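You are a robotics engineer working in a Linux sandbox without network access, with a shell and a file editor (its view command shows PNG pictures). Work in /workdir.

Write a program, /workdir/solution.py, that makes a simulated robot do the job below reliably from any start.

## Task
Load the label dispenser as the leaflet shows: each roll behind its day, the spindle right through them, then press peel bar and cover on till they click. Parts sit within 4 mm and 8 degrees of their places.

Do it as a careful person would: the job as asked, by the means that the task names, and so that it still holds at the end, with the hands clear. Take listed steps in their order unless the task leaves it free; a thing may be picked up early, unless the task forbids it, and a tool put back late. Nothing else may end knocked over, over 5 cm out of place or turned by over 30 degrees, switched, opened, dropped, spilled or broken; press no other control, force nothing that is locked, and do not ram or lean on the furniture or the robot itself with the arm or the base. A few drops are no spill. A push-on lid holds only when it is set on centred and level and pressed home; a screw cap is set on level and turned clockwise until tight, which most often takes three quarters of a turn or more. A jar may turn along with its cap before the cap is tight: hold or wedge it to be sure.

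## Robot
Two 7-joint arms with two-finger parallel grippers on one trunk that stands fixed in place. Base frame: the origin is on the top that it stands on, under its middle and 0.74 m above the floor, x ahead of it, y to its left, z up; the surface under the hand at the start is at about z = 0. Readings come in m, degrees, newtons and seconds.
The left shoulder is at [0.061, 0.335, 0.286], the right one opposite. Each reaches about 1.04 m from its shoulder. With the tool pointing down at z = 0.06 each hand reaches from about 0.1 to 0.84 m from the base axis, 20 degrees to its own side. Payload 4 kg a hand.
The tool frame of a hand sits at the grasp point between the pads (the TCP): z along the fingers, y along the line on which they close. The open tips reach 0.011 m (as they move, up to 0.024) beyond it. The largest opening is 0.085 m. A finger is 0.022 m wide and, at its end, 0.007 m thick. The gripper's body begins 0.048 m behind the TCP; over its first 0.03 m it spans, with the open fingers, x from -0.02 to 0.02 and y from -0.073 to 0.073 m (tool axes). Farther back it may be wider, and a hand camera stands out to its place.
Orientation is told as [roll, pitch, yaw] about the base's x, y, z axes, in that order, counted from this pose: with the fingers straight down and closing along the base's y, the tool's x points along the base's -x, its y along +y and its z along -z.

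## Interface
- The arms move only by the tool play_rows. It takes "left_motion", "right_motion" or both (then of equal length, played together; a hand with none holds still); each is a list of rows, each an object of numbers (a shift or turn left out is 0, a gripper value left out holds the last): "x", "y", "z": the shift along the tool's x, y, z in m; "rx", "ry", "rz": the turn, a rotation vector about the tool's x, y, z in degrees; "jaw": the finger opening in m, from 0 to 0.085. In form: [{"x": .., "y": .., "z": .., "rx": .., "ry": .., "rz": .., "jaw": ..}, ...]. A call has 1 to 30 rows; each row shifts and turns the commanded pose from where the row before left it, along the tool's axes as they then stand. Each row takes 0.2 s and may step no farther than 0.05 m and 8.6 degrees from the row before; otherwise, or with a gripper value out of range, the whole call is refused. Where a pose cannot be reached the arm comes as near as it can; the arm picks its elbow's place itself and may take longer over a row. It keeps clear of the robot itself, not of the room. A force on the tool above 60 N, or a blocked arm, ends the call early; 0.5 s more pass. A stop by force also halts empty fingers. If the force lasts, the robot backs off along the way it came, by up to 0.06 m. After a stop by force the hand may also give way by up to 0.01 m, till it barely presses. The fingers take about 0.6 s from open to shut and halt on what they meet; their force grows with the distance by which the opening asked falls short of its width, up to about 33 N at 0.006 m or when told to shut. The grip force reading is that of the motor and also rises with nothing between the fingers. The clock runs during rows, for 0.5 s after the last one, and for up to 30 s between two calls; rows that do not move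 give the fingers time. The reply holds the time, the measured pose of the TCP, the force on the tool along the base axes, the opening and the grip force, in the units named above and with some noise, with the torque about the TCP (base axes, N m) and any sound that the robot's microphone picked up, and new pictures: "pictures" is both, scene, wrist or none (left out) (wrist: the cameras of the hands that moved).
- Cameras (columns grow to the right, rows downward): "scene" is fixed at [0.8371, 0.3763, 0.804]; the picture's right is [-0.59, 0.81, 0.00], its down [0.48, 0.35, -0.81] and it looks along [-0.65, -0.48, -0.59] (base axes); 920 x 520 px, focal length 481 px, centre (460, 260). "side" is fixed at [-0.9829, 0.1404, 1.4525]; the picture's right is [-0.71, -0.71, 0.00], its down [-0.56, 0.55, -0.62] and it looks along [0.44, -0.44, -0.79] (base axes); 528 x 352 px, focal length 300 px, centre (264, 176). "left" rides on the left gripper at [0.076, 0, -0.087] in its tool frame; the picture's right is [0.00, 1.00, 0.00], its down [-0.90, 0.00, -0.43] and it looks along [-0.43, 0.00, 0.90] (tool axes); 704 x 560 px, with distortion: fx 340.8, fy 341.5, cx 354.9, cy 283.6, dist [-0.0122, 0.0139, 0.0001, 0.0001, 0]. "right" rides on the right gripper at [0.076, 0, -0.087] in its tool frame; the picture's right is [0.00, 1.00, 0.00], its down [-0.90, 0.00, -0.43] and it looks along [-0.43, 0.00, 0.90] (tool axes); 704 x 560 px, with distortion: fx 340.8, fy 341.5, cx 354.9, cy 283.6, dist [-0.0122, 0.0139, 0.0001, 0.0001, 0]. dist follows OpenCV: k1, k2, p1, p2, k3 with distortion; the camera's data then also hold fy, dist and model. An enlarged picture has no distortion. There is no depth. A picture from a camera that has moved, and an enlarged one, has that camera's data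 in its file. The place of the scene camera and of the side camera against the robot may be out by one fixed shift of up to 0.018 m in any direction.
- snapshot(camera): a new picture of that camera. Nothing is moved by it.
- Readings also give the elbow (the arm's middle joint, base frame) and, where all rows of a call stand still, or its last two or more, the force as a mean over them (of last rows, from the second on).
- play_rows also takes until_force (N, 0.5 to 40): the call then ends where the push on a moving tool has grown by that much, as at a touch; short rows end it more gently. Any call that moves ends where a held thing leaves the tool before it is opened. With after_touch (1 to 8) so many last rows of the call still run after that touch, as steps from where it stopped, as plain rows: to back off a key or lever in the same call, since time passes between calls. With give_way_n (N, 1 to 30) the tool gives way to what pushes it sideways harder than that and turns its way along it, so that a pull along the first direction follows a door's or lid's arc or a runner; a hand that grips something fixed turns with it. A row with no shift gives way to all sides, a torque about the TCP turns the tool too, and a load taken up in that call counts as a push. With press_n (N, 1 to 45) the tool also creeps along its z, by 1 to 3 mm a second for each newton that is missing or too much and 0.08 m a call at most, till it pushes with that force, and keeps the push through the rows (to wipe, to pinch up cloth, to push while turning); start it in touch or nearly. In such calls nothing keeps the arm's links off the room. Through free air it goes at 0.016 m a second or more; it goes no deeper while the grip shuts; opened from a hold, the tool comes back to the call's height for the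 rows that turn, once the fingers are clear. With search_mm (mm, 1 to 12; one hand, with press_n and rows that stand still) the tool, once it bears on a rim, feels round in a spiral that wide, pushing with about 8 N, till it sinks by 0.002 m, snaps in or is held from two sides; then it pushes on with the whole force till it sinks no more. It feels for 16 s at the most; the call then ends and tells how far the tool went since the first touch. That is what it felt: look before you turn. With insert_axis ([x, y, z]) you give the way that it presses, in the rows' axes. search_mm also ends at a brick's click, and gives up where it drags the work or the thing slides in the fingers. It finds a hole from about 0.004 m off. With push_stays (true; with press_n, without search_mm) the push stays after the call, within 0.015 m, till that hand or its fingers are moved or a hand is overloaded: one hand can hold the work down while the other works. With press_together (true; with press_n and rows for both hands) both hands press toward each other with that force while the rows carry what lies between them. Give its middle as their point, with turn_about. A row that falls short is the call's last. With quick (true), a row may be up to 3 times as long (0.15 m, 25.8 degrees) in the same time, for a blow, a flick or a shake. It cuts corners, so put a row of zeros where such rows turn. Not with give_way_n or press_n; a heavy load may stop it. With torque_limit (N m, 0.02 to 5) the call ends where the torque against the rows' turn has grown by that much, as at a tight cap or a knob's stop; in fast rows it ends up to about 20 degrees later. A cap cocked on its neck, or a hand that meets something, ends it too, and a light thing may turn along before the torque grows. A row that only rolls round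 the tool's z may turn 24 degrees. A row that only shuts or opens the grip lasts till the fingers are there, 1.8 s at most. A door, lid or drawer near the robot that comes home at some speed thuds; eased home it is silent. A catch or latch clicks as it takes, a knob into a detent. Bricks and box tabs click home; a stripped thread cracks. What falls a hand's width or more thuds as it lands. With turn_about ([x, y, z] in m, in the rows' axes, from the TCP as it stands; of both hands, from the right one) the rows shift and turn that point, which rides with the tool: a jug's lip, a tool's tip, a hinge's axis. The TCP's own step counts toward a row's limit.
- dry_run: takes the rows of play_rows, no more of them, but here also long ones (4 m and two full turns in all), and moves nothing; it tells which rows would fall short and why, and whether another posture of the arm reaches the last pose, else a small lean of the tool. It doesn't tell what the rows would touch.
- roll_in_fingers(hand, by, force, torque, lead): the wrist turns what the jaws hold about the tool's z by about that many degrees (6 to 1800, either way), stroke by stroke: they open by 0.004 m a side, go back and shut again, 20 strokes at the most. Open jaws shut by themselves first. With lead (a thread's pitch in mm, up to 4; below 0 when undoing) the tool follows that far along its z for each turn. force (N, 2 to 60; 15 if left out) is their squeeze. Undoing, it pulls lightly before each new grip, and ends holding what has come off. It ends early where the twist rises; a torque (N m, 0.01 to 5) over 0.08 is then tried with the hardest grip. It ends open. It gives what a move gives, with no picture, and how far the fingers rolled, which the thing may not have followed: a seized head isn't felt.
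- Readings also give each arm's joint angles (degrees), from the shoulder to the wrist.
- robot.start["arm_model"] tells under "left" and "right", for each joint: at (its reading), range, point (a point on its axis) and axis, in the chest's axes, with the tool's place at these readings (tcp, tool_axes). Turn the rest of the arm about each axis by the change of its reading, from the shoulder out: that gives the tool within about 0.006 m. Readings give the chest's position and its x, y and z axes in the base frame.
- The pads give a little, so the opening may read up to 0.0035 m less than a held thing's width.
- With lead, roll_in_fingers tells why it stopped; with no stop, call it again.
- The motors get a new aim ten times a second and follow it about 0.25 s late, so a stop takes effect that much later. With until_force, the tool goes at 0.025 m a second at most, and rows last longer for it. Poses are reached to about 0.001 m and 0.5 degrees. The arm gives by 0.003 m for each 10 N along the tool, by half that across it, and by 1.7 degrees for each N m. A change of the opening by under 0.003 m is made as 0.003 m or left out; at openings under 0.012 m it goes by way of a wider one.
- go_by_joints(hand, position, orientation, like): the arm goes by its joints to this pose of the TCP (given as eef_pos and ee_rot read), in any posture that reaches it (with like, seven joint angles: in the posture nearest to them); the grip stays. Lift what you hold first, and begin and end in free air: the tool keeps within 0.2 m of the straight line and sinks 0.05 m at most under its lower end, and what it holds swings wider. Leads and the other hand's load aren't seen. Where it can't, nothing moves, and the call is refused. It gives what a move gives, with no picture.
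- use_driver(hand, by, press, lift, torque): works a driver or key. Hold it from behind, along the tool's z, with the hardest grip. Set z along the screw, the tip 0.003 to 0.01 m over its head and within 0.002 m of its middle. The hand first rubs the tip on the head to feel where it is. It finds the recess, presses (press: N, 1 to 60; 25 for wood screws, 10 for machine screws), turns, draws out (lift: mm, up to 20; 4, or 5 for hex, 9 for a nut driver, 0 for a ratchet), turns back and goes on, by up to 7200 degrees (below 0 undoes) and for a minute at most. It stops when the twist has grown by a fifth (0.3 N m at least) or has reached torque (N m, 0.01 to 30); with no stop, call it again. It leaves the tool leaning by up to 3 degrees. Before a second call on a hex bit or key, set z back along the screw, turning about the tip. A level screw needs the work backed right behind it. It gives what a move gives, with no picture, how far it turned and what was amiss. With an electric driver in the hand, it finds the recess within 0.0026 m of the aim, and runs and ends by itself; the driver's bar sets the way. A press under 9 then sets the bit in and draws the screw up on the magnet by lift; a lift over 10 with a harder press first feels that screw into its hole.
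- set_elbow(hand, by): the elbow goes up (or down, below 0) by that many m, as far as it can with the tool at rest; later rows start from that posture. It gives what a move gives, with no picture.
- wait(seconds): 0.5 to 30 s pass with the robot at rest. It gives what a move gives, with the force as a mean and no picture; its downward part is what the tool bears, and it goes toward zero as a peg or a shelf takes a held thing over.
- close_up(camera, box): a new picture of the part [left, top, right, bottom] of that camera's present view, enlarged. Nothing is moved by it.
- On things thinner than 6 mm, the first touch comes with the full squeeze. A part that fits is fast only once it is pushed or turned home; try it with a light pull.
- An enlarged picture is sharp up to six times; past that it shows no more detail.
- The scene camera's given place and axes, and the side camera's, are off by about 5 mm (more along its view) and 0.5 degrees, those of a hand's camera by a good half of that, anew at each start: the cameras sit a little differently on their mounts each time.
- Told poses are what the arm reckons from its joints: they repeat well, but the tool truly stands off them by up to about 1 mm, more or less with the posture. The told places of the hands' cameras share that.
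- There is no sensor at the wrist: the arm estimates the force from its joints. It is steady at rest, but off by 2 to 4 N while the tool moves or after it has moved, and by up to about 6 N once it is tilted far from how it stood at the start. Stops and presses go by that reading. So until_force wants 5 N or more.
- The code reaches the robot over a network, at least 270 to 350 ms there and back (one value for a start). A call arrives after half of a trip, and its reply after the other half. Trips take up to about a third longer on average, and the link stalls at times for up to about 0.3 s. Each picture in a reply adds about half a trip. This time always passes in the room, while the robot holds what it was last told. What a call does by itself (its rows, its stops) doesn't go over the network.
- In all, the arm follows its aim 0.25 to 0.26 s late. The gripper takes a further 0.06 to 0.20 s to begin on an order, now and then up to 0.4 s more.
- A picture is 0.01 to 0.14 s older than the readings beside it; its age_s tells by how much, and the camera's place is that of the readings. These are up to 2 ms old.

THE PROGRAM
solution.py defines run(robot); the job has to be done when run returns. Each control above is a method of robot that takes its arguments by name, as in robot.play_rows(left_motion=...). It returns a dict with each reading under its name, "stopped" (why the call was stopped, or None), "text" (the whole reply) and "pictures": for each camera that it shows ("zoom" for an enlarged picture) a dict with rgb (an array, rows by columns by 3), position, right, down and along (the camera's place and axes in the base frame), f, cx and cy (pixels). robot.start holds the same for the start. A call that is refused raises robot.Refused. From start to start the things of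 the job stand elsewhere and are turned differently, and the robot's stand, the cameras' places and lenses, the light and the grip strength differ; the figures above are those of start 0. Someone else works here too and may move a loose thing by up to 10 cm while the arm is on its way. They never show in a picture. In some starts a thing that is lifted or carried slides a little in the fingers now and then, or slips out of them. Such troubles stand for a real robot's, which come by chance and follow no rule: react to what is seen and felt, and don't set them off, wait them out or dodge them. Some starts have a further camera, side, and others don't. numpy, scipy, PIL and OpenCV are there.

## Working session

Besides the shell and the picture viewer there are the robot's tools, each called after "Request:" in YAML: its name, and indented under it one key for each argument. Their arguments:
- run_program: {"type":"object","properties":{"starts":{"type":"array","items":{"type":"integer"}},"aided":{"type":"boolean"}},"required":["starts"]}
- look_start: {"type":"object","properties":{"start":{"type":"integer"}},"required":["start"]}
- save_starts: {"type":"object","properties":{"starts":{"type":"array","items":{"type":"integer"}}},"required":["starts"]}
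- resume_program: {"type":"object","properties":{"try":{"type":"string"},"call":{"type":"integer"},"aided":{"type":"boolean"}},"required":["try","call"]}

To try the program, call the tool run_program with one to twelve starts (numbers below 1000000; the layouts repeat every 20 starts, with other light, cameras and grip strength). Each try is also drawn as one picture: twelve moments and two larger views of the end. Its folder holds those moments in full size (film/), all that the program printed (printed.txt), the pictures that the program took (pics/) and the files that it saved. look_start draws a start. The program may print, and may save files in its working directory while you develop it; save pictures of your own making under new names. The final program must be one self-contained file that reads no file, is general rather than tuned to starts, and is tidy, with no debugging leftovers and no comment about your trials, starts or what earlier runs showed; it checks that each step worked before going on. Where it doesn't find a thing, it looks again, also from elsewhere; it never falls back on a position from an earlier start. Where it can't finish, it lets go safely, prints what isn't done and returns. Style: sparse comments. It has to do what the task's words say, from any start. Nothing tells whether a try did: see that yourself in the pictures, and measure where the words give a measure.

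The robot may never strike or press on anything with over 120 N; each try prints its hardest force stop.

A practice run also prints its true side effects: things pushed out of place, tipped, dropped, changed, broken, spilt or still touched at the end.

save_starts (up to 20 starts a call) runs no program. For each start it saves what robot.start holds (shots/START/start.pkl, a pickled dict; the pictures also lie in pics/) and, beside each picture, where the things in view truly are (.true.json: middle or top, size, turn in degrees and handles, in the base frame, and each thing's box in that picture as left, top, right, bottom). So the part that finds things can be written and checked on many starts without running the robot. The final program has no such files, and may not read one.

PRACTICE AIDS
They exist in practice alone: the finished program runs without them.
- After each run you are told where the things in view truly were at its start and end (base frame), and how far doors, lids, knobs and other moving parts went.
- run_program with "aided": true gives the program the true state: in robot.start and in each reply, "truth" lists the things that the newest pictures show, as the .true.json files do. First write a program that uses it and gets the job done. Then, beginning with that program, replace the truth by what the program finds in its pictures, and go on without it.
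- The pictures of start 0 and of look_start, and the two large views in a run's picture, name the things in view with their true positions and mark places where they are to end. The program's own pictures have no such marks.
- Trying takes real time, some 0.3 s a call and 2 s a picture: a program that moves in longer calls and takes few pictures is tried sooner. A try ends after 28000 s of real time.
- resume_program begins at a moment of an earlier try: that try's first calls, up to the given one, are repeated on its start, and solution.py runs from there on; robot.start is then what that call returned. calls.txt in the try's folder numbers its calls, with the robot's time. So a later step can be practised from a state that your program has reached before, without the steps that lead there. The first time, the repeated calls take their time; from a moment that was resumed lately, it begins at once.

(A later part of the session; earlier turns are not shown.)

```bash
cd /workdir && cat src/b2_models.py
```

```text
# ---------------------------------------------------------------- the things

# The dispenser's frame: on the top of its base plate, x from Monday to Sunday, y away from the day strip.
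DAYS = (("Monday", "blue"), ("Tuesday", "yellow"), ("Wednesday", "red"), ("Thursday", "brown"),
        ("Friday", "green"), ("Saturday", "orange"), ("Sunday", "black"))
PLATE_TOP = 0.007
BAY_PITCH = 0.03
AXIS_Y, AXIS_Z = 0.0263, 0.0283
STRIP_Y = -0.0522
WALL_X = 0.117
ROLL_RADIUS, ROLL_HALF, LABEL_HALF = 0.026, 0.012, 0.0107
ROD_RADIUS = 0.005


def bay_x(day):
    return (day - 3) * BAY_PITCH


def rectangle_edges(x, y, half_x, half_y):
    sides = []
    for s in (-1, 1):
        sides += [((x + s * half_x, y + t * half_y, 0), Y, s * X) for t in np.linspace(-0.6, 0.6, 4)]
        sides += [((x + t * half_x, y + s * half_y, 0), X, s * Y) for t in np.linspace(-0.7, 0.7, 5)]
    return [np.array(column) for column in zip(*sides)]


def prism(profile, xs):
    return np.array([(x, y, z) for x in xs for y, z in profile])


def circle(radius, count=24):
    angles = np.arange(count) * 2 * np.pi / count
    return radius * np.stack([np.cos(angles), np.sin(angles)], 1)


def box_distance(corners, points):
    return np.maximum(corners.min(0) - points, points - corners.max(0)).max(1).min()


def outline(corners, eye, spacing):
    """Points, tangents and outward directions along the silhouette of a convex body."""
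    middle = corners.mean(0)
    sight = unit(middle - eye)
    across = unit(np.cross(sight, (0.31, 0.52, 0.13)))
    rays = (corners - eye) @ np.stack([across, np.cross(sight, across), sight], 1)
    ring = corners[cv2.convexHull((1000 * rays[:, :2] / np.maximum(rays[:, 2:], 1e-3)).astype(np.float32),
                                  returnPoints=False)[:, 0]]
    points, tangents = [], []
    for a, b in zip(ring, np.roll(ring, -1, 0)):
        length = np.linalg.norm(np.cross(b - a, unit(a - eye)))
        count = int(length / spacing) if length > 0.03 else int(length / (1.5 * MM) + 0.3)
        points += [a + (b - a) * (k + 0.5) / count for k in range(count)]
        tangents += [unit(b - a)] * count
    points, tangents = np.array(points), np.array(tangents)
    outward = unit(np.cross(tangents, points - eye))
    return points, tangents, outward * np.sign(((points - middle) * outward).sum(1))[:, None]


class Dispenser:
    name = "dispenser"
    corners = box_corners((-0.12, 0.12), (-0.064, 0.063), (-PLATE_TOP, 0.04))
    grip = shift(0, 0.0275, 0.025) @ TOOL_DOWN
    width = 0.06
    blocks = [box_corners((-0.117, 0.117), (-0.063, 0.063), (-PLATE_TOP, 0)),
              box_corners((-0.117, 0.117), (-0.002, 0.056), (0, 0.014)),
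              *(box_corners((s * 0.106, s * WALL_X), (0, 0.053), (0, 0.056)) for s in (-1, 1))]

    def __init__(self):
        self.pose = None
        self.empty = True

    def distance(self, points):
        return min(box_distance(block, points) for block in self.blocks)

    def edges(self, eye):
        groups = [(*rectangle_edges(bay_x(i), STRIP_Y, 0.01375, 0.0087), colour) for i, (_, colour) in enumerate(DAYS)]
        if self.empty:
            groups += [(*rectangle_edges(bay_x(i), AXIS_Y, 0.01105, 0.00755), DAYS[i][1]) for i in range(6)]
        return groups


class Part:
    """A loose part. It lies along its x axis and is gripped across it, the finger tips `depth` past that axis."""
    colour = "red"
    pose = None
    done = False
    leans = (0,)
    pitches = (0, 10, -10)
    flips = (0, 180)
    reversible = True
    margin, along = 0.016, 0.0
    in_dispenser = False

    def distance(self, points):
        return box_distance(self.corners, points)

    def postures(self, bearing):
        return [flat(0, 0, self.height, bearing + yaw) for yaw in self.doubt]

    def edges(self, eye):
        return [(*outline(self.solid, eye, 0.005), self.colour)]


class Roll(Part):
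    corners = solid = prism(circle(ROLL_RADIUS), (-ROLL_HALF, ROLL_HALF))
    area, width, depth = 200e-6, 0.052, 0.008
    leans = range(-32, 33, 4)
    pitches = (0, 10, -10, 20, -20)
    slack = (6, 6, 6, 0, 4, 8)

    def __init__(self, day):
        self.name, self.colour = f"{DAYS[day][0]} roll", DAYS[day][1]
        self.seat = shift(bay_x(day), AXIS_Y, AXIS_Z)

    def distance(self, points):
        return np.maximum(abs(points[:, 0]) - ROLL_HALF, np.hypot(*points[:, 1:].T) - ROLL_RADIUS).min()

    def postures(self, bearing):
        return [flat(0, 0, 0.034, yaw) for yaw in range(0, 180, 15)] + [shift(z=0.016) @ turn(Y, 90)]

    def edges(self, eye):
        radial = prism(circle(1, 60), (0,))
        around = np.cross(X, radial)
        facing = (unit(eye - ROLL_RADIUS * radial) * radial).sum(1)
        parts = []
        for s in (-1, 1):
            front = facing > (0.6 if self.in_dispenser else 0.35)
            parts.append((ROLL_RADIUS * radial[front] + s * LABEL_HALF * X, around[front], s * X + 0 * around[front]))
            if s * unit(eye - s * ROLL_HALF * X)[0] > 0.2 and not self.in_dispenser:
                parts.append((ROLL_RADIUS * radial + s * ROLL_HALF * X, around, radial))
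        distance = np.hypot(*eye[1:])
        if distance > 2 * ROLL_RADIUS:
            for s in (-1, 1):
                angle = np.arctan2(eye[2], eye[1]) + s * np.arccos(ROLL_RADIUS / distance)
                normal = np.tile((0, np.cos(angle), np.sin(angle)), (7, 1))
                parts.append((ROLL_RADIUS * normal + np.linspace(-0.008, 0.008, 7)[:, None] * X, X + 0 * normal, normal))
        return [(*(np.concatenate(column) for column in zip(*parts)), self.colour)]


class PeelBar(Part):
    name, area, height, doubt = "peel bar", 900e-6, 0.023, (-1, 0, 1)
    width, depth, margin, along = 0.012, 0.003, 0.012, 0.03
    corners = solid = np.r_[box_corners((-0.112, 0.112), (-0.006, 0.006), (-0.0045, 0.0045)),
                            box_corners((-0.112, 0.112), (-0.0032, 0.0032), (-0.007, 0.007))]
    seat = shift(0, -0.0295, 0.016)
    slack = (6, 6, 6, 0, 1, 8)


class Cover(Part):
    """Its frame is in the middle of the handle."""
    name, area, height, doubt = "cover", 350e-6, 0.0365, (-30, -15, 0, 15, 30)
    width, depth = 0.0155, 0.004
    solid = np.concatenate([box_corners((-x, x), (-y, y), (-0.0065, z)) for x, y, z in
                            ((0.0246, 0.0062, 0.005), (0.0231, 0.0077, 0.005), (0.0231, 0.0062, 0.0065))])
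    corners = box_corners((-0.1205, 0.1205), (-0.0315, 0.0315), (-0.0275, -0.0065))
    seat = shift(0, AXIS_Y, 0.0685)
    slack = (6, 6, 6, 0, 1, 8)


class Spindle(Part):
    """Its frame is in the middle of the knob, x toward the tip."""
    name, area, height, doubt = "spindle", 250e-6, 0.021, range(0, 180, 30)
    width, depth, margin, along = 0.0197, 0.007, 0.007, -0.004
    leans = range(-24, 25, 4)
    flips = (180,)
    reversible = False
    tip = 0.243
    solid = prism(circle(0.01, 16), (-0.011, 0.011))
    corners = box_corners((-0.011, tip), (-0.01, 0.01), (-0.01, 0.01))
    seat = flat(WALL_X + 0.011, AXIS_Y, AXIS_Z, 180)
    slack = (6, 6, 6, 0, 1, 8)

    def edges(self, eye):
        points, tangents, outward = outline(self.solid, eye, 0.005)
        free = (points[:, 0] < 0) | (abs(points @ unit(np.cross(X, eye))) > ROD_RADIUS + MM) | (eye[0] < 0)
        line = np.arange(0.03, self.tip - 0.012, 0.008)[:, None] * X
        knob, rod = (points[free], tangents[free], outward[free], self.colour), (line, X + 0 * line, Y + 0 * line, "steel")
        return [knob] if self.in_dispenser else [knob, rod]


# ---------------------------------------------------------------- fitting the things to pictures

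def match_edges(thing, pose, view, reach):
    """The thing's edge points that were found, their pixels and normals, and how many should show."""
    rows, shown = [], 0
    for points, tangents, outward, colour in thing.edges(apply(inv(pose), view.eye)):
        pixels, normals, found, visible = view.find_edges(
            apply(pose, points), tangents @ pose[:3, :3].T, outward @ pose[:3, :3].T, colour, reach)
        rows.append((points[found], pixels[found], normals[found]))
        shown += visible.sum()
    return (*(np.concatenate(column) for column in zip(*rows)), shown)


def edge_errors(match, lens, camera, pose):
    points, pixels, normals, _ = match
    return ((project(lens, camera, apply(pose, points)) - pixels) * normals).sum(1)


def soften(errors):
    return np.sign(errors) * np.sqrt(np.log1p(errors ** 2))


def fit(thing, pose, views, slack, reaches=(3, 2, 1)):
    """Refine a pose; slack is its doubt along and about its own axes (mm, degrees).

    Returns the pose and the share of the thing's edges in view that are where it says.
    """
    slack = np.array(slack) * [MM, MM, MM, *[np.pi / 180] * 3]
    start, x = pose, np.zeros(6)
    grain = [max(0.5, view.scale(pose[:3, 3]) * 0.2 * MM) for view in views]
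    cameras = [view.camera for view in views]
    for reach in reaches:
        matches = [match_edges(thing, pose, view, reach * MM) for view in views]
        if sum(len(match[0]) for match in matches) < 10:
            return pose, 0.0

        def errors(x, widen):
            moved = start @ from_step(x * slack)
            return np.concatenate([edge_errors(match, view.lens, camera, moved) / (size * widen)
                                   for match, view, camera, size in zip(matches, views, cameras, grain)])

        x = least_squares(lambda x: np.r_[soften(errors(x, reach)), x], x, method="lm", max_nfev=70, xtol=1e-4, ftol=1e-4).x
        pose = start @ from_step(x * slack)
    return pose, (abs(errors(x, 1)) < 2).sum() / max(sum(match[3] for match in matches), 30)


def calibrate(hand, dispenser, pose, views):
    """Find how the camera sits on the hand from several views of the dispenser; gives the dispenser's pose."""
    matches = []
    for view in views:
        guesses = [guess for guess in (pose, find_dispenser(dispenser, view)[0]) if guess is not None]
        seen, quality = max((fit(dispenser, guess, [view], (10, 10, 5, 0.5, 0.5, 2), (5, 3, 2, 1)) for guess in guesses),
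                            key=lambda found: found[1])
        if quality > 0.45 and gap(seen, pose)[0] < 0.03:
            matches.append((view, match_edges(dispenser, seen, view, 1 * MM)))
    if len(matches) < 3:
        return None
    pose = at_height(pose, PLATE_TOP)
    mount_slack = np.array([0.004] * 3 + [0.004] * 3)
    pose_slack = np.array([0.01, 0.01, 0.0005, 0, 0, 0.03])
    view_slack = np.array([0.0003] * 3 + [0.005, 0.005, 0.001])

    def errors(x):
        mount, moved = from_step(x[:6] * mount_slack), pose @ from_step(x[6:12] * pose_slack)
        terms = [edge_errors(match, view.lens, view.told @ mount, moved @ from_step(own * view_slack)) / 0.6
                 for (view, match), own in zip(matches, x[12:].reshape(-1, 6))]
        return np.r_[np.concatenate(terms), x]

    x = least_squares(errors, np.zeros(12 + 6 * len(matches))).x
    x = least_squares(errors, x, loss="soft_l1").x
    hand.mount = from_step(x[:6] * mount_slack)
    return pose @ from_step(x[6:12] * pose_slack)


def find_dispenser(dispenser, view):
    """Search a picture for the day strip."""
    spots = [(i, view.at_level(blob.mean(0), PLATE_TOP)) for i in (0, 1, 2, 4, 5)
             for blob in view.blobs(DAYS[i][1], PLATE_TOP, 50e-6, 0.004)]
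    cell = box_corners((-0.012, -0.006, 0, 0.006, 0.012), (-0.007, 0.007), (0,))
    guesses = []
    for (i, a), (j, b) in combinations(spots, 2):
        if i < j and abs(np.linalg.norm(b - a) - (j - i) * BAY_PITCH) < 0.007:
            yaw = np.degrees(np.arctan2(*(b - a)[1::-1]))
            for y in (STRIP_Y, AXIS_Y):
                pose = flat(*(a + b) / 2, yaw) @ shift(-bay_x((i + j) / 2), -y)
                score = sum(view.values(view.map(colour), apply(pose, cell + (bay_x(k), STRIP_Y, 0))).mean()
                            for k, (_, colour) in enumerate(DAYS))
                score += sum(view.values(view.map("black"), apply(pose, cell + (bay_x(k), -0.028, 0))).mean()
                             for k in range(7)) / 4
                guesses.append((score, pose))
    fits = [fit(dispenser, pose, [view], (5, 5, 3, 0, 0, 3), (4, 3, 2, 1)) for pose in best_distinct(guesses, 1.2, 4)]
    fits = [(pose, quality) for pose, quality in fits if view.sees(apply(pose, cell * (8, 1, 1) + STRIP_Y * Y)).mean() > 0.5]
    return max(fits, key=lambda found: found[1], default=(None, 0.0))


def best_distinct(guesses, least, count):
    """The poses of the best (score, pose) pairs, without near twins."""
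    poses = []
    for score, pose in sorted(guesses, key=lambda guess: -guess[0]):
        if score > least and all(max(np.divide(gap(pose, other), (0.005, 4))) > 1 for other in poses):
            poses.append(pose)
    return poses[:count]


def silhouette_match(view, thing, posture, pixel, span):
    """Slide the thing's silhouette over the picture near a pixel; gives the score and the pose."""
    pose = pose_of(view.at_level(pixel, posture[2, 3]), posture[:3, :3])
    scale = view.scale(pose[:3, 3])
    shrink = min(1.0, 1 / (scale * MM))
    shape = view.hull(apply(pose, thing.solid))[:, 0]
    low, high = shape.min(0) - int(0.006 * scale), shape.max(0) + int(0.006 * scale)
    if (high - low).max() > 2500:
        return 0.0, pose
    body = np.zeros((shrink * (high - low))[::-1].astype(int) + 1, np.float32)
    cv2.fillConvexPoly(body, np.round(shrink * (shape - low)).astype(np.int32), 1)
    ring = cv2.dilate(body, np.ones((9, 9))) - body
    margin = int(span * scale * shrink) + 1
    grid = np.mgrid[-margin:body.shape[0] + margin, -margin:body.shape[1] + margin].T.swapaxes(0, 1)[..., ::-1]
    crop = sample(view.map(thing.colour), low + grid / shrink)
    scores = cv2.matchTemplate(crop, body / body.sum() - ring / max(ring.sum(), 1), cv2.TM_CCORR)
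    _, score, _, corner = cv2.minMaxLoc(scores)
    return score, pose_of(view.at_level(pixel + (np.array(corner) - margin) / shrink, posture[2, 3]), posture[:3, :3])


def rod_direction(view, pose):
    """Turn a knob's pose toward the rod that sticks out of it."""
    band = box_corners(np.linspace(0.025, 0.2, 36), np.linspace(-0.009, 0.009, 19), (0,))
    scores = []
    for yaw in np.arange(0, 360, 0.75):
        pixels = view.project(apply(flat(*pose[:3, 3], yaw), band)).reshape(36, 19, 2)
        clear = sample(view.clear, pixels).min(1) > 0.99
        steps = np.diff(sample(view.image, pixels)[clear], axis=1)
        scores.append(np.linalg.norm(np.median(steps, 0), axis=1).sum() if clear.sum() > 8 else 0)
    return flat(*pose[:3, 3], 0.75 * np.argmax(scores))


def spot_part(thing, view):
    """Poses at which a picture may show the part, the likeliest first."""
    guesses = []
    for blob in view.blobs(thing.colour, 0.035, thing.area, 0.004):
        middle = view.at_level(blob.mean(0), 0.035)
        spread, axes = np.linalg.eigh(np.cov(blob.T) + 1e-6 * np.eye(2))
        length = np.sqrt(12 * spread[1]) / view.scale(middle)
        size = np.linalg.norm(np.ptp(thing.solid, axis=0))
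        if 0.3 * size < length < 2.6 * size and on_worktop(middle):
            ahead = view.at_level(blob.mean(0) + 5 * axes[:, 1], 0.035) - middle
            bearing = np.degrees(np.arctan2(ahead[1], ahead[0]))
            span = 0.012 + abs(length - size) / 2
            found = [silhouette_match(view, thing, posture, blob.mean(0), span) for posture in thing.postures(bearing)]
            guesses += sorted(found, key=lambda guess: -guess[0])[:4 if isinstance(thing, Roll) else 1]
    fits = []
    for pose in best_distinct(guesses, 0.2, 8):
        if isinstance(thing, Spindle):
            pose = rod_direction(view, pose)
        fits.append(fit(thing, pose, [view], thing.slack, (4, 3, 2, 1.5)))
    return sorted(fits, key=lambda found: -found[1])


def on_worktop(point):
    return 0.08 < point[0] < 0.55 and abs(point[1]) < 0.8
```

```bash
cd /workdir && cat src/c_hand.py src/e_run.py src/dev.py mk.py
```

```text
# ---------------------------------------------------------------- the arms

WRIST = 0.3095                  # from the wrist's centre to the grasp point
UPPER_ARM, FOREARM = 0.4208, 0.3143


def yaw_and_lean(tool):
    """A tool's orientation as a turn about the vertical followed by a lean."""
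    lean = np.cross(-Z, tool[:3, 2])
    lean = unit(lean) * np.arctan2(np.linalg.norm(lean), -tool[2, 2])
    return yaw_of(from_step(np.r_[0, 0, 0, -lean]) @ tool @ TOOL_DOWN), lean


def safe_height(tool):
    """Above this the hand is clear of the parts and of the leaflet, which leans back at the rear of the worktop."""
    return float(np.clip(1.4 * (tool[0, 3] - 0.35), 0.1, 0.3))


def tool_pose(position, yaw, lean=(0, 0, 0)):
    return from_step(np.r_[position, lean]) @ turn(Z, yaw) @ TOOL_DOWN


class Hand:
    def __init__(self, robot, name):
        self.robot, self.name = robot, name
        self.side = 1 if name == "left" else -1
        self.reply = robot.start
        self.aim = self.pose
        self.home = tool_pose((0.45, self.side * 0.45, 0.28), self.side * 90)
        self.held = None
        model = robot.start["arm_model"][name]["point"]
        self.shoulder = np.r_[model[0][:2], model[1][2]] + robot.start["chest position"]
        picture = robot.start["pictures"].get(name) or robot.snapshot(camera=name)["pictures"][name]
        self.lens = picture
        self.bracket = inv(self.pose) @ camera_pose(picture)
        self.mount = np.eye(4)
        self.gain = white_balance(picture["rgb"])

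    def read(self, key):
        return self.reply[f"{self.name}_{key}"]

    @property
    def pose(self):
        axes = Rotation.from_euler("xyz", self.read("ee_rot"), degrees=True).as_matrix()
        return pose_of(self.read("eef_pos"), axes) @ TOOL_DOWN

    @property
    def opening(self):
        return self.read("gripper_width")

    @property
    def force(self):
        return np.array(self.read("contact_force"))

    def wrist(self, tool):
        return apply(tool, -WRIST * Z) - self.shoulder

    def bearing(self, tool):
        x, y, _ = self.wrist(tool)
        return np.degrees(np.arctan2(y, x))

    def twist(self, tool):
        """The last joint's angle at this pose, with the elbow up."""
        return wrap(180 + self.side * (self.bearing(tool) - yaw_and_lean(tool)[0]))

    def ease(self, tool):
        """Degrees that the arm has to spare: before the upper arm stands upright or the elbow is folded shut."""
        wrist = self.wrist(tool)
        span = np.linalg.norm(wrist)
        shoulder, elbow = np.degrees(np.arccos(np.clip(
            [(UPPER_ARM ** 2 + span ** 2 - FOREARM ** 2) / (2 * UPPER_ARM * span),
             (span ** 2 - UPPER_ARM ** 2 - FOREARM ** 2) / (2 * UPPER_ARM * FOREARM)], -1, 1)))
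        return min(np.degrees(np.arccos(wrist[2] / span)) - shoulder - 9, 142 - elbow)

    def reaches(self, tool):
        return self.ease(tool) > 0 and np.linalg.norm(self.wrist(tool)) < 0.715 and abs(self.twist(tool)) < 155

    def eased(self, tool, pivot=None, least=0.0):
        """The pose, leant away from the shoulder about a point as far as the arm needs."""
        pivot = tool[:3, 3] if pivot is None else pivot
        axis = unit(np.cross(Z, pivot - self.shoulder))
        for lean in np.arange(0, 40, 0.5):
            pose = shift(*pivot) @ turn(axis, lean) @ shift(*-pivot) @ tool
            if self.ease(pose) >= least:
                break
        return pose

    def play(self, poses, jaw=None, **options):
        """Run through the poses; False if a guarded move met something."""
        for first in range(0, len(poses), 30):
            rows = []
            for pose in poses[first:first + 30]:
                step = to_step(inv(self.aim) @ pose) * [1, 1, 1, *[180 / np.pi] * 3]
                rows.append(dict(zip(("x", "y", "z", "rx", "ry", "rz"), step.tolist())))
                self.aim = pose
            if jaw is not None and first == 0:
                rows[0]["jaw"] = float(jaw)
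            self.reply = self.robot.play_rows(**{f"{self.name}_motion": rows}, **options)
            stopped = self.reply["stopped"] or ""
            distance, angle = gap(self.aim, self.pose)
            short = "out of reach" in self.reply["text"] or (not options and (distance > 0.012 or angle > 5))
            if stopped or short or "press_n" in options:
                self.aim = self.pose
            if "left the tool" in stopped:
                raise Failed("it slipped out of the fingers")
            if short or (stopped and not options):
                raise Failed(f"the {self.name} arm did not get there")
            if stopped:
                return False
        return True

    def line(self, goal, step=0.02, jaw=None, **options):
        distance, angle = gap(self.aim, goal)
        count = int(max(distance / step, angle / 5)) + 1
        start, spin = self.aim, to_step(inv(self.aim) @ goal)[3:]
        poses = [pose_of(start[:3, 3] + s * (goal - start)[:3, 3],
                         start[:3, :3] @ Rotation.from_rotvec(s * spin).as_matrix())
                 for s in np.arange(1, count + 1) / count]
        return self.play(poses, jaw, **options)

    def feel(self, goal, force=7, step=0.005):
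        """Go toward the goal until something is met twice running; gives the distance left."""
        for _ in range(2):
            if self.line(goal, step, until_force=force) or gap(self.aim, goal)[0] < 0.004:
                break
        return gap(self.aim, goal)[0]

    def rise(self, height, step=0.015):
        if self.aim[2, 3] < height - 0.002:
            goal = at_height(self.aim, height)
            self.line(self.eased(goal) if height > 0.125 else goal, step)

    def route(self, goal, pace):
        """Eased poses to the goal, turning the way the wrist allows."""
        start = self.aim
        (yaw0, lean0), (yaw1, lean1) = yaw_and_lean(start), yaw_and_lean(goal)
        joint = self.read("joint angles")[6]
        twist = joint + wrap(self.twist(start) - joint)
        sweep = self.bearing(goal) - self.bearing(start) - self.side * (self.twist(goal) - twist)
        sweep += wrap(yaw1 - yaw0 - sweep)
        angle = np.hypot(sweep, np.degrees(np.linalg.norm(lean1 - lean0)))
        count = int(max(gap(start, goal)[0] / 0.028, angle / 6.2) / pace) + 3
        least = min(0.0, self.ease(start), self.ease(goal)) - 0.1
        while True:
            speed = np.minimum(1, np.minimum(np.arange(count) + 0.5, count - 0.5 - np.arange(count)) / 2.5)
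            poses = [self.eased(tool_pose(start[:3, 3] + s * (goal - start)[:3, 3], yaw0 + s * sweep,
                                          lean0 + s * (lean1 - lean0)), least=least)
                     for s in np.cumsum(speed) / speed.sum()]
            steps = np.array([gap(a, b) for a, b in zip([start] + poses, poses)])
            if (steps.max(0) < (0.045, 8.4)).all() or count > 150:
                return poses
            count += 2

    def travel(self, goal, jaw=None, pace=1.0):
        self.play(self.route(goal, pace), jaw)

    def set_jaw(self, opening):
        self.play([self.aim], jaw=opening)
        return self.opening

    def park(self):
        if gap(self.aim, self.home)[0] > 0.02:
            self.rise(0.14, 0.03)
            self.travel(self.home, jaw=0.085)

    def elbow_up(self, goal):
        """Go by the joints to a pose in free air, in the posture that the other moves count on."""
        like = [-self.side * self.bearing(goal), 20, 0, 110, 0, 50, self.twist(goal)]
        angles = Rotation.from_matrix((goal @ TOOL_DOWN)[:3, :3]).as_euler("xyz", degrees=True)
        try:
            self.reply = self.robot.go_by_joints(hand=self.name, position=goal[:3, 3].tolist(),
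                                                 orientation=angles.tolist(), like=[float(a) for a in like])
            self.aim = self.pose
        except self.robot.Refused:
            self.travel(goal)

    def view_pose(self, target, distance, slant, yaw, swing):
        """The tool's pose whose camera looks at the target, slant degrees off the vertical and swung about it."""
        camera = self.bracket @ self.mount
        pitch = np.degrees(np.arctan2(-camera[0, 2], camera[2, 2]))
        tool = swing @ turn(Z, self.side * yaw) @ turn(Y, pitch - slant) @ TOOL_DOWN
        while True:
            pose = self.eased(shift(*(target - apply(tool @ camera, distance * Z))) @ tool, target, 2.0)
            if pose[2, 3] >= safe_height(pose):
                return pose
            distance += 0.02

    def look(self, points=None):
        """A picture, enlarged to the given points if there are any."""
        size = np.array(self.lens["rgb"].shape[1::-1])
        if points is not None:
            seen = project(self.lens, self.aim @ self.bracket @ self.mount, points)
            low, high = np.clip(seen.min(0) - 14, 0, size), np.clip(seen.max(0) + 14, 0, size)
            extent = size * max(((high - low) / size).max(), 0.25)
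            if extent[0] < 0.85 * size[0]:
                low = np.clip((low + high - extent) / 2, 0, size - extent)
                reply = self.robot.close_up(camera=self.name, box=[int(v) for v in (*low, *(low + extent))])
                return View(self, reply["pictures"]["zoom"])
        return View(self, self.robot.snapshot(camera=self.name)["pictures"][self.name])

    def look_at(self, target, distance, slant, points=None, yaw=90, swing=np.eye(4)):
        pose = self.view_pose(np.asarray(target), distance, slant, yaw, swing)
        self.rise(min(0.12, pose[2, 3]))
        self.travel(pose, jaw=None if self.held else 0.085)
        joints = self.read("joint angles")
        if joints[1] < 2 or abs(joints[2]) > 45:
            self.elbow_up(pose)
        return self.look(points)


def run(robot):
    job = Job(robot)
    try:
        job.work()
    except Failed:
        print("Not done:", ", ".join(part.name for part in job.parts if not part.done))
    for step in (job.let_go_safely, job.left.park, job.right.park):
        try:
            step()
        except (Failed, robot.Refused) as trouble:
            print(f"clearing the hands: {trouble}")


# ======== development only
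import pickle as _pk, time as _tm, traceback as _tb, builtins as _bi, sys as _sys
_log = open("log.txt", "a")
def log(*a):
    _bi.print(*a, file=_log); _log.flush()
def print(*a):
    _bi.print(*a); log("PRINT", *a)
def fmt(p):
    return "%s yaw %.2f tilt %.2f" % (np.round(p[:3, 3] * 1000, 1), yaw_of(p), np.degrees(np.arcsin(np.clip(p[2, 0], -1, 1))))
class Spy:
    def __init__(self, robot):
        self.r = robot; self.start = robot.start; self.Refused = robot.Refused; self.n = 0; self.truth = {t['name']: t for t in robot.start.get('truth') or []}
    def __getattr__(self, name):
        f = getattr(self.r, name)
        def call(**kw):
            self.n += 1
            try:
                r = f(**kw)
            except self.Refused as e:
                log("   #%d %s REFUSED %s" % (self.n, name, e)); self.n -= 1; raise
            for t in r.get('truth') or []: self.truth[t['name']] = t
            h = kw.get('hand') or ('left' if 'left_motion' in kw else 'right' if 'right_motion' in kw else None)
            if h and h + '_eef_pos' in r:
                extra = [l for l in r['text'].split('\n') if not l.startswith(('t:', 'left_', 'right_', 'chest', 'left joints', 'right joints', 'truth'))]
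                extra = ' | '.join(extra).replace('; the commanded pose is now the measured one', '').replace('the force on the tool changed by as much as was asked', 'TOUCH')
                log("   #%d t=%.0f %s %s %s %s F%s w%.1f j%s %s" % (self.n, r['t'], h[0], np.round(np.array(r[h + '_eef_pos']) * 1000, 1), r[h + '_ee_rot'], {k: v for k, v in kw.items() if 'motion' not in k and k not in ('hand', 'like', 'position', 'orientation')} or '', r[h + '_contact_force'], r[h + '_gripper_width'] * 1000, ' '.join(str(int(j)) for j in r[h + '_joint angles']), extra))
            return r
        return call
_view_init = View.__init__
_count = [0]
_job = [None]
def _state():
    j = _job[0]
    if j is None: return None
    return dict(model=j.robot.start.get('arm_model'), chest=j.robot.start.get('chest position'), hands={h.name: {k: (getattr(v, 'name', None) if k == 'held' else v) for k, v in vars(h).items() if k in ('mount', 'gain', 'bracket', 'held', 'holds', 'origin', 'aim', 'shoulder')} for h in j.hands},
                things={t.name: {k: v for k, v in vars(t).items() if k in ('pose', 'done', 'empty', 'in_dispenser')} for t in [j.dispenser, *j.parts]}, clutter=j.clutter)
def _spy_init(self, hand, picture):
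    _view_init(self, hand, picture)
    _count[0] += 1; self.index = _count[0]
    log("   view %d (call %d)" % (self.index, hand.robot.n))
    pic = dict(picture); pic['rgb'] = cv2.imencode('.png', picture['rgb'])[1]
    _pk.dump(dict(picture=pic, name=hand.name, opening=hand.opening, bracket=hand.bracket, mount=hand.mount, gain=hand.gain, truth=dict(hand.robot.truth), state=_state(), call=hand.robot.n, lens={k: v for k, v in hand.lens.items() if k != 'rgb'}), open("v%03d.pkl" % self.index, "wb"))
View.__init__ = _spy_init
_fit = fit
def fit(thing, pose, views, slack, *a):
    p, q = _fit(thing, pose, views, slack, *a)
    who = _sys._getframe(1).f_code.co_name
    if who not in ('spot_part', 'find_dispenser', '<listcomp>', 'calibrate'):
        log("fit %s in %s v%s: %s q=%.2f moved %s" % (thing.name, who, [v.index for v in views], fmt(p), q, np.round(to_step(inv(pose) @ p) * [1e3, 1e3, 1e3, 57.3, 57.3, 57.3], 1)))
    return p, q
_job_init = Job.__init__
def _spy_job(self, robot):
    _job_init(self, robot); _job[0] = self
Job.__init__ = _spy_job
def restore(job, state):
    things = {t.name: t for t in [job.dispenser, *job.parts]}
    for n, d in state['things'].items():
        for k, v in d.items(): setattr(things[n], k, v)
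    for h in job.hands:
        for k, v in state['hands'][h.name].items():
            if k != 'aim': setattr(h, k, things.get(v) if k == 'held' else v)
        job.calibrated.add(h)
    job.clutter = state['clutter']
_run = run
def run(robot):
    robot = Spy(robot)
    t0 = _tm.process_time()
    try:
        if 'STATE' in globals():
            robot.start.setdefault('arm_model', STATE['model'])
            job = Job(robot); restore(job, STATE)
            experiment(job, robot)
        else:
            _run(robot)
    except Exception:
        log(_tb.format_exc()); raise
    finally:
        log('cpu %.0f s' % (_tm.process_time() - t0))
import sys,pickle,base64
# mk.py [final] | [run view experiment.py]
src=''.join(open(f'src/{p}.py').read() for p in ('a_base','b_view','b2_models','c_hand','d_job','e_run'))
if len(sys.argv)>1 and sys.argv[1]=='final': pass
else:
    src+=open('src/dev.py').read()
    if len(sys.argv)>3:
        d=pickle.load(open(f'runs/{sys.argv[1]}/v{int(sys.argv[2]):03d}.pkl','rb'))
        print('state at call',d['call'])
        src+='\nimport base64\nSTATE=_pk.loads(base64.b64decode(%r))\n'%base64.b64encode(pickle.dumps(d['state']))+open(sys.argv[3]).read()
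compile(src,'s','exec')
open('solution.py','w').write(src)
```

```bash
cd /workdir && cat src/d_job.py
```

```text
# ---------------------------------------------------------------- the job

CARRY = 0.07        # a carried part's lowest point
RUN_UP = 0.255      # the spindle's way from before the Sunday wall to its place
LOOKOUTS = [(x, y) for x in (0.3, 0.2, 0.42) for y in (0.3, -0.3, 0.0, 0.15, -0.15, 0.45, -0.45, 0.6, -0.6)]


def levelled(pose):
    """The same place and x axis, with y horizontal."""
    y = unit(np.cross(Z, pose[:3, 0])) if abs(pose[2, 0]) < 0.999 else pose[:3, 1]
    return pose_of(pose[:3, 3], np.stack([pose[:3, 0], y, np.cross(pose[:3, 0], y)], 1))


def offset(pose, place):
    """Shift (m) of a part in the axes of its place, and the angle between their x axes."""
    local = inv(place) @ pose
    return local[:3, 3], np.degrees(np.arccos(min(abs(local[0, 0]), 1)))


class Job:
    def __init__(self, robot):
        self.robot = robot
        self.hands = self.left, self.right = Hand(robot, "left"), Hand(robot, "right")
        self.dispenser = Dispenser()
        self.rolls = [Roll(day) for day in range(7)]
        self.spindle, self.bar, self.cover = Spindle(), PeelBar(), Cover()
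        self.parts = [*self.rolls, self.spindle, self.bar, self.cover]
        self.clutter = np.zeros((0, 2))
        self.calibrated = set()

    def use(self, hand):
        """Take the other hand out of the way."""
        for other in self.hands:
            if other is not hand and not other.held:
                other.park()
        return hand

    def hand_for(self, point, preferred):
        return self.use(preferred if preferred.side * point[1] > -0.17 else self.hands[preferred is self.left])

    # ---- finding

    def survey(self):
        """Look over both sides for the dispenser and for what stands round it."""
        views = [self.use(hand).look_at((0.3, hand.side * 0.22, 0), 0.4, 0) for hand in (self.right, self.left)]
        pose, quality = max((find_dispenser(self.dispenser, view) for view in views), key=lambda found: found[1])
        if quality > 0.35:
            self.dispenser.pose = at_height(pose, PLATE_TOP)
        self.clutter = np.array([view.at_level(pixel, 0.008)[:2] for view in views
                                 for blob in view.blobs("wood", 0.008, 30e-4)
                                 for pixel in cv2.convexHull(blob.astype(np.float32))[:, 0]]).reshape(-1, 2)
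        return views

    def see_dispenser(self, hand):
        """Measure the dispenser's pose as this hand reckons it."""
        dispenser = self.dispenser
        near = dispenser.pose[:2, 3] if dispenser.pose is not None else (0.3, 0)
        for spot in [None, near, *sorted(LOOKOUTS, key=lambda spot: np.hypot(*np.subtract(spot, near)))[:8]]:
            pose = dispenser.pose
            if spot is not None:
                pose, quality = find_dispenser(dispenser, self.use(hand).look_at((*spot, 0), 0.38, 0))
            if pose is None:
                continue
            pose = at_height(pose, PLATE_TOP)
            target = apply(pose, (0, -0.02, 0))
            view = self.use(hand).look_at(target, 0.27, 5, apply(pose, dispenser.corners * (1, 1, 0)))
            pose, quality = fit(dispenser, pose, [view], (6, 6, 0.7 if hand in self.calibrated else 4, 0, 0, 2), (7, 4, 2, 1))
            if quality > 0.5:
                dispenser.pose = pose
                return view
        raise Failed("the dispenser is not to be seen")

    def calibrate(self, hand):
        self.see_dispenser(hand)
        pose = self.dispenser.pose
        points = apply(pose, box_corners((-0.11, 0.11), (-0.065, 0.04), (0,)))
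        views = [hand.look_at(pose[:3, 3], 0.29, slant, points, yaw) for yaw, slant in ((20, 0), (190, 10), (110, 20))]
        pose = calibrate(hand, self.dispenser, pose, views)
        if pose is None:
            raise Failed("the dispenser does not show well")
        self.dispenser.pose = pose
        self.calibrated.add(hand)

    def inspect(self, part, guess):
        """Measure a part from two sides near where it is thought to be."""
        middle = apply(guess, part.corners.mean(0))
        hand = self.hand_for(middle, self.left if part in self.rolls else self.right)
        region = np.concatenate([apply(guess, part.corners) + d for d in box_corners((-0.02, 0.02), (-0.02, 0.02), (0,))])
        distance = 0.24 if part in self.rolls else 0.28
        slant, swing = (28, np.eye(4)) if part in self.rolls else (0, self.swing_out(hand, guess, 28))
        first = hand.look_at(middle, distance, slant, region, swing=swing)
        part.in_dispenser = self.inside(part, guess)
        found = [fit(part, guess, [first], part.slack, (4, 3, 2, 1.5))]
        if found[0][1] < 0.8:
            found += spot_part(part, first)
        pose, quality = max(found, key=lambda found: found[1])
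        if quality < 0.4:
            return None
        second = hand.look_at(apply(pose, part.corners.mean(0)), distance, 0, apply(pose, part.corners))
        part.in_dispenser = self.inside(part, pose)
        pose, quality = fit(part, pose, [first, second], (6, 6, 8, 0, 5, 5), (6, 4, 2, 1.5))
        return (hand, levelled(pose)) if quality > 0.55 else None

    def inside(self, part, pose):
        """Whether a part at this pose reaches into the dispenser's trough."""
        points = apply(inv(self.dispenser.pose) @ pose, np.linspace(*np.sort(part.corners[:, 0])[[0, -1]], 9)[:, None] * X)
        return box_distance(box_corners((-WALL_X, WALL_X), (0.012, 0.04), (0.015, 0.045)), points) < 0

    @staticmethod
    def swing_out(hand, pose, degrees):
        """A turn about a part's long axis that takes the hand away from its shoulder."""
        axis = pose[:3, 0]
        return turn(axis, degrees * np.sign(np.cross(axis, Z) @ (pose[:3, 3] - hand.shoulder)))

    def find(self, part):
        """Measure the part's pose; gives the hand that is to take it."""
        found = self.inspect(part, part.pose) if part.pose is not None else None
        near = part.pose[:2, 3] if part.pose is not None else (0.3, 0.3 if part in self.rolls else -0.3)
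        spots = [near, *sorted(LOOKOUTS, key=lambda spot: np.hypot(*np.subtract(spot, near)))]
        while not found and spots:
            spot = np.r_[spots.pop(0), 0.02]
            hand = self.hand_for(spot, self.left if part in self.rolls else self.right)
            view = hand.look_at(spot, 0.36, 15, spot + box_corners((-0.15, 0.15), (-0.17, 0.17), (0,)))
            for other in self.parts:
                if other is not part and other.pose is None and (other in self.rolls) == (part in self.rolls):
                    other.pose = next((pose for pose, quality in spot_part(other, view) if quality > 0.5), None)
            for pose in best_distinct([(quality, pose) for pose, quality in spot_part(part, view)], 0.3, 2):
                found = found or self.inspect(part, pose)
        if not found:
            raise Failed("it is not to be seen")
        hand, part.pose = found
        return hand

    # ---- the dispenser's place

    def working_pose(self):
        """Between the boards, with the Sunday end toward the right hand."""
        def merit(pose):
            room = np.linalg.norm(self.clutter - pose[:2, 3], axis=1).min(initial=0.17)
            return room - 0.1 * gap(pose, self.dispenser.pose)[0]
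        return max((flat(0.255, y, PLATE_TOP, -90) for y in np.arange(-0.15, 0.22, 0.005)), key=merit)

    def stand_dispenser(self):
        dispenser = self.dispenser
        self.see_dispenser(self.left)
        start, goal = dispenser.pose, self.working_pose()
        distance, angle = gap(start, goal)
        if distance < 0.015 and angle < 3:
            return
        sweep = wrap(yaw_of(goal) - yaw_of(start))
        count = int(abs(sweep) / 4) + 1
        turning = [shift(z=0.015) @ goal @ turn(Z, sweep * (k / count - 1)) for k in range(count + 1)]

        def strain(option):
            hand, grip = option
            tools = [pose @ grip for pose in [start, *turning]]
            cramped = -min(0, *(hand.ease(tool) for tool in tools))
            return max(abs(hand.twist(tool)) for tool in tools) + 50 * cramped + 20 * (hand is self.right)

        hand, grip = min(product(self.hands, (dispenser.grip, dispenser.grip @ turn(Z, 180))), key=strain)
        self.use(hand).travel(shift(z=0.07) @ start @ grip, jaw=0.08)
        for height in (0.03, 0.0):
            if hand.feel(shift(z=height) @ start @ grip) > 0.003:
                raise Failed("the fingers met something")
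            if fit(dispenser, start, [hand.look()], (2, 2, 1, 0, 0, 1))[1] < 0.3:
                raise Failed("it has been moved")
        hand.held, hand.origin = dispenser, hand.aim
        if abs(hand.set_jaw(0) - dispenser.width) > 0.005:
            raise Failed("the grip missed")
        hand.line(shift(z=0.015) @ hand.aim, 0.004)
        hand.line(turning[0] @ grip, 0.008)
        hand.origin, dispenser.pose = None, goal
        hand.play([pose @ grip for pose in turning])
        hand.line(goal @ grip, 0.003)
        self.release(hand, 0.08)
        self.see_dispenser(hand)
        if gap(dispenser.pose, goal)[0] > 0.015:
            raise Failed("it did not end where it should")

    # ---- taking and letting go

    def room(self, part, tool):
        """How far the hand, opened for a part, is from the other things."""
        points = apply(tool, hand_points(part.width + part.margin / 2))
        return min(thing.distance(apply(inv(thing.pose), points)) for thing in [self.dispenser, *self.parts]
                   if thing is not part and thing.pose is not None)

    def ways_to_hold(self, part, pose):
        """Pairs of the part's pose, turned about its axis if it is round, and the tool's pose in that frame."""
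        above = tip_reach(part.width) - part.depth
        if abs(pose[2, 0]) > 0.6:
            return [(pose @ turn(Z, end) @ turn(X, lean),
                     shift(0.003 * np.sign(pitch)) @ turn(Y, pitch) @ turn(Z, flip) @ shift(z=above + 0.004) @ TOOL_DOWN)
                    for end, lean, pitch, flip in product((0, 180), range(0, 360, 15), (38, -38), part.flips)]
        if part.reversible and (inv(self.seat(part)) @ pose)[0, 0] < 0:
            pose = pose @ turn(Z, 180)
        return [(pose @ turn(X, lean), turn(Y, pitch) @ turn(Z, flip) @ shift(-part.along, 0, above) @ TOOL_DOWN)
                for lean, pitch, flip in product(part.leans, part.pitches, part.flips)]

    def choose_grip(self, hand, part, pose):
        floor = apply(pose, part.corners)[:, 2].min()
        points = hand_points(part.width)

        def cost(way):
            tool, placed = way[0] @ way[1], self.seat(part) @ way[1]
            if not hand.reaches(tool) or apply(tool, points)[:, 2].min() < floor:
                return np.inf
            leans = [np.degrees(np.linalg.norm(yaw_and_lean(end)[1])) for end in (tool, placed)]
            tight = sum(max(0.001 - self.room(part, end), 0) for end in (tool, tool @ shift(z=-0.03), placed))
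            return leans[0] + 2 * leans[1] + 5000 * tight + 5 * (placed[1, 0] * hand.side > 0) \
                + 0.02 * (abs(hand.twist(tool)) + abs(hand.twist(placed))) + 200 * (abs(hand.twist(placed)) > 160)

        way = min(self.ways_to_hold(part, pose), key=cost)
        if cost(way) == np.inf:
            raise Failed("it lies out of reach")
        return way

    def grasp(self, hand, part):
        pose, grip = self.choose_grip(hand, part, part.pose)
        hover = pose @ grip @ shift(z=-0.075)
        hand.travel(hand.eased(at_height(hover, max(hover[2, 3], safe_height(hover)))), jaw=part.width + part.margin)
        if hand.aim[2, 3] > hover[2, 3] + 0.01:
            hand.feel(hover, step=0.008)
        for height in (0.04, 0.0):
            if hand.feel(pose @ grip @ shift(z=-height), step=0.008) > 0.003:
                raise Failed("the fingers met something")
            view = hand.look(apply(pose, part.corners))
            seen, quality = fit(part, pose, [view], (2, 2, 1, 0, 0.1, 1), (3, 2, 1))
            if quality < 0.4 or gap(seen, pose)[0] > 0.005:
                raise Failed("it has been moved")
            pose = seen
        hand.held, hand.origin = part, hand.aim
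        if abs(hand.set_jaw(0) - part.width) > 0.004:
            raise Failed("the grip missed")
        hand.holds = inv(hand.pose) @ pose
        hand.holds[1, 3] = 0

    def lift(self, hand, part, height=CARRY):
        lowest = apply(hand.aim @ hand.holds, part.corners)[:, 2].min()
        hand.line(shift(z=0.012) @ hand.aim, 0.004)
        hand.line(hand.eased(shift(z=max(height - 0.012 - lowest, 0.01)) @ hand.aim, least=-6), 0.012)

    def pick(self, part):
        hand = self.find(part)
        self.grasp(hand, part)
        self.lift(hand, part)
        return hand

    def release(self, hand, opening):
        hand.held = None
        hand.set_jaw(min(opening, 0.085))
        hand.line(shift(z=0.012) @ hand.aim, 0.006)
        hand.line(shift(z=0.063) @ hand.aim, 0.02)

    def let_go_safely(self):
        for hand in self.hands:
            thing = hand.held
            if thing and hand.set_jaw(0) > 0.004:
                if hand.origin is not None and gap(hand.aim, hand.origin)[0] > 0.02:
                    hand.rise(max(hand.origin[2, 3] + 0.065, 0.115))
                    hand.travel(at_height(hand.origin, hand.aim[2, 3]), pace=0.7)
                hand.feel(at_height(hand.aim, 0.02) if hand.origin is None else hand.origin)
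                self.release(hand, thing.width + 0.01)
            elif thing and thing is not self.dispenser:
                thing.pose = at_height(hand.aim @ hand.holds, thing.pose[2, 3])
            hand.held = None
            hand.rise(0.14)

    # ---- setting parts in

    def seat(self, part):
        return self.dispenser.pose @ part.seat

    def sits(self, part, views):
        seat = self.seat(part)
        part.in_dispenser = True
        pose, quality = fit(part, seat, views, (3, 3, 1, 0, 1, 2), (4, 3, 2, 1))
        (along, across, above), angle = offset(pose, seat)
        return quality > 0.35 and np.hypot(along, across) < 0.0035 and abs(above) < 0.005 and angle < 6

    @staticmethod
    def holding_at(hand, pose, run=0.0):
        """The tool's pose that holds the part at a pose, a round one leant as the arm needs for a run along it."""
        def ease(tool):
            return min(hand.ease(shift(*(s * pose[:3, 0])) @ tool) for s in np.linspace(0, run, 6))

        tools = [pose @ turn(X, lean) @ inv(hand.holds) for lean in sorted(range(-14, 15, 2), key=abs)]
        if not isinstance(hand.held, (Roll, Spindle)):
            return tools[0]
        return next((tool for tool in tools if ease(tool) > -1), max(tools, key=ease))

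    def check_hold(self, hand, part):
        """Measure how the part sits in the fingers."""
        view = hand.look()
        held, quality = fit(part, view.tool @ hand.holds, [view], (4, 1, 3, 0, 4, 1), (5, 3, 2, 1))
        if quality < 0.45:
            raise Failed("it has shifted in the fingers")
        hand.holds = inv(view.tool) @ held
        return view

    def check_dispenser(self, views):
        pose, quality = fit(self.dispenser, self.dispenser.pose, views, (1.5, 1.5, 0.3, 0, 0, 0.1), (4, 2, 1))
        if quality < 0.25:
            raise Failed("the dispenser has been moved")
        self.dispenser.pose = pose

    def bring_over(self, hand, part, height):
        """Hold a part above its seat and look at both; gives the tool's pose that seats it."""
        goal = self.holding_at(hand, self.seat(part))
        hand.rise(goal[2, 3] + height)
        hand.travel(at_height(goal, hand.aim[2, 3]), pace=0.8)
        if hand.aim[2, 3] > goal[2, 3] + height + 0.005 and hand.feel(shift(z=height) @ goal, step=0.008) > 0.003:
            raise Failed("something is in the way")
        self.check_dispenser([self.check_hold(hand, part)])
        return self.holding_at(hand, self.seat(part))

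    def load_roll(self, roll):
        hand = self.pick(roll)
        goal = self.bring_over(hand, roll, 0.063)
        hand.line(shift(z=0.055) @ goal, 0.004)
        if hand.feel(shift(z=-0.001) @ goal, 6, 0.005) > 0.007:
            raise Failed("it does not go down into its bay")
        roll.pose = self.seat(roll)
        self.dispenser.empty = False
        self.release(hand, roll.width + 0.01)
        if not self.sits(roll, [self.see_dispenser(hand)]):
            raise Failed("it does not sit in its bay")

    def line_up(self, hand):
        """Bring the held spindle into line with its holes, as seen from two sides by the other hand."""
        spindle, dispenser, other = self.spindle, self.dispenser, self.hands[hand is self.left]
        for _ in range(3):
            self.check_hold(hand, spindle)
            held = hand.pose @ hand.holds
            region = np.r_[apply(held, spindle.corners), apply(dispenser.pose, box_corners((-0.03, 0.11), (-0.065, 0), (0,)))]
            views = [other.look_at(apply(held, (0.19, 0, 0)), 0.27, -8, region, swing=turn(Y, degrees)) for degrees in (35, 0)]
            for view in views:
                view.hide(hand.pose, hand.opening)
            held, quality = fit(spindle, held, views, (0.05, 0.05, 0.05, 0, 6, 0.7), (25, 12, 6, 3, 2))
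            if quality < 0.3:
                raise Failed("it has shifted in the fingers")
            self.check_dispenser(views)
            hand.holds = inv(hand.pose) @ held
            wanted = self.seat(spindle) @ shift(-RUN_UP)
            hand.line(self.holding_at(hand, wanted, RUN_UP), 0.003)
            if abs(apply(inv(wanted) @ held, spindle.tip * X)[1:]).max() < 0.008:
                return other.park()
        raise Failed("it does not stay in line")

    def thread(self, hand):
        """Slide the held spindle home; where it snags, draw back and try with the tip a little aside."""
        def to_go():
            return -(inv(seat) @ hand.aim @ hand.holds)[0, 3]

        def tool(back, aside=(0, 0)):
            return seat @ shift(-back) @ turn(Z, aside[0]) @ turn(Y, -aside[1]) @ lean @ inv(hand.holds)

        seat = self.seat(self.spindle)
        lean = pose_of(axes=(inv(seat) @ self.holding_at(hand, seat @ shift(-to_go()), to_go()) @ hand.holds)[:3, :3])
        for aside in product((0, 0.8, -0.8), (0, 0.8, -0.8, 1.6)):
            hand.line(tool(to_go(), aside), 0.003)
            while to_go() > 0.0005 and hand.feel(tool(max(to_go() - 0.06, -0.001), aside), 7) < 0.001:
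                pass
            if to_go() < 0.003:
                return
            hand.line(tool(min(to_go() + 0.012, RUN_UP), aside), 0.004)
        hand.line(tool(RUN_UP), 0.008)
        raise Failed("it does not go through")

    def knob_gap(self, hand):
        """How far the spindle's knob stands off the Sunday wall."""
        spindle = self.spindle
        view = hand.look_at(apply(self.seat(spindle), (-0.005, 0, 0)), 0.22, 0)
        self.check_dispenser([view])
        spindle.in_dispenser = True
        spindle.pose, quality = fit(spindle, self.seat(spindle), [view], (8, 2, 0.5, 0, 0.3, 0.3), (9, 5, 3, 1.5))
        if quality < 0.4:
            raise Failed("its knob is not at the wall")
        return -offset(spindle.pose, self.seat(spindle))[0][0]

    def poke(self, hand, start, end, force):
        """Come down with shut fingers and push along a line."""
        hand.travel(hand.eased(at_height(start, max(start[2, 3] + 0.03, 0.125))), jaw=0)
        if hand.feel(start, step=0.008) < 0.003:
            hand.line(end, 0.0015, until_force=force)
        heard = "heard" in hand.reply["text"]
        hand.line(start, 0.004)
        hand.rise(0.13)
        return heard

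    def insert_spindle(self):
        spindle = self.spindle
        hand = self.find(spindle)
        self.grasp(hand, spindle)
        if not spindle.in_dispenser:
            start = self.holding_at(hand, self.seat(spindle) @ shift(-RUN_UP), RUN_UP)
            self.lift(hand, spindle, CARRY if gap(hand.aim, start)[1] < 45 else 0.28)
            hand.travel(at_height(start, hand.aim[2, 3]), pace=0.7)
            if hand.feel(start) > 0.003:
                raise Failed("something is in the way")
            self.line_up(hand)
        self.thread(hand)
        self.check_dispenser([hand.look()])
        spindle.pose = self.seat(spindle)
        self.release(hand, spindle.width + 0.008)
        for _ in range(3):
            out = self.knob_gap(hand)
            if out < 0.0015:
                return
            home = self.seat(spindle) @ shift(-0.022, 0, tip_reach(0) - 0.005) @ turn(Z, 180) @ TOOL_DOWN
            home, axis = hand.eased(home, spindle.pose[:3, 3]), self.seat(spindle)[:3, 0]
            self.poke(hand, shift(*(-(out + 0.008) * axis)) @ home, shift(*(0.002 * axis)) @ home, 6)
        raise Failed("it does not go right home")

    def press_on(self, part):
        hand = self.pick(part)
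        goal = self.bring_over(hand, part, 0.03)
        hand.line(shift(z=0.022) @ goal, 0.004)
        if hand.feel(goal, 8, 0.004) > 0.008:
            raise Failed("it does not go down on its place")
        for force in (30, 40):
            hand.line(shift(z=-0.022) @ goal, 0.0015, until_force=force)
            fast = "heard" in hand.reply["text"] or not hand.line(shift(z=0.006) @ hand.aim, 0.001, until_force=6)
            if fast:
                break
        part.pose = self.seat(part)
        self.release(hand, part.width + 0.008)
        top = part.pose @ shift(z=0.007 + tip_reach(0)) @ turn(Z, 90 - 90 * np.sign((inv(part.pose) @ goal @ TOOL_DOWN)[0, 0])) @ TOOL_DOWN
        if not (fast or self.poke(hand, shift(z=0.008) @ top, shift(z=-0.02) @ top, 40)):
            raise Failed("it does not click")
        if not self.sits(part, [self.see_dispenser(hand)]):
            raise Failed("it does not sit in its place")

    # ---- the whole

    def attempt(self, what, step, *arguments):
        for again in range(5):
            try:
                if again:
                    self.let_go_safely()
                    self.regain()
                return step(*arguments)
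            except (Failed, self.robot.Refused) as trouble:
                print(f"{what}: {trouble}")
        raise Failed(what)

    def regain(self):
        """After a mishap, make sure of where the dispenser stands."""
        if self.spindle.in_dispenser:
            self.see_dispenser(self.right)
        elif len(self.calibrated) == 2:
            self.stand_dispenser()

    def prepare(self):
        for hand in self.hands:
            hand.line(at_height(hand.aim, max(hand.aim[2, 3], 0.32)), 0.03)
            hand.elbow_up(hand.home)
        self.survey()

    def check_rolls(self):
        view = self.see_dispenser(self.left)
        for roll in self.rolls:
            roll.done = roll.done and self.sits(roll, [view])

    def work(self):
        self.attempt("first look", self.prepare)
        for hand in (self.right, self.left):
            self.attempt("camera check", self.calibrate, hand)
        self.attempt("dispenser", self.stand_dispenser)
        for _ in range(3):
            for roll in self.rolls:
                if not roll.done:
                    self.attempt(roll.name, self.load_roll, roll)
                    roll.done = True
            self.attempt("rolls", self.check_rolls)
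            if all(roll.done for roll in self.rolls):
                break
        else:
            raise Failed("rolls")
        self.attempt("dispenser", self.stand_dispenser)
        self.attempt("spindle", self.insert_spindle)
        self.spindle.done = True
        for part in (self.bar, self.cover):
            self.attempt(part.name, self.press_on, part)
            part.done = True
```

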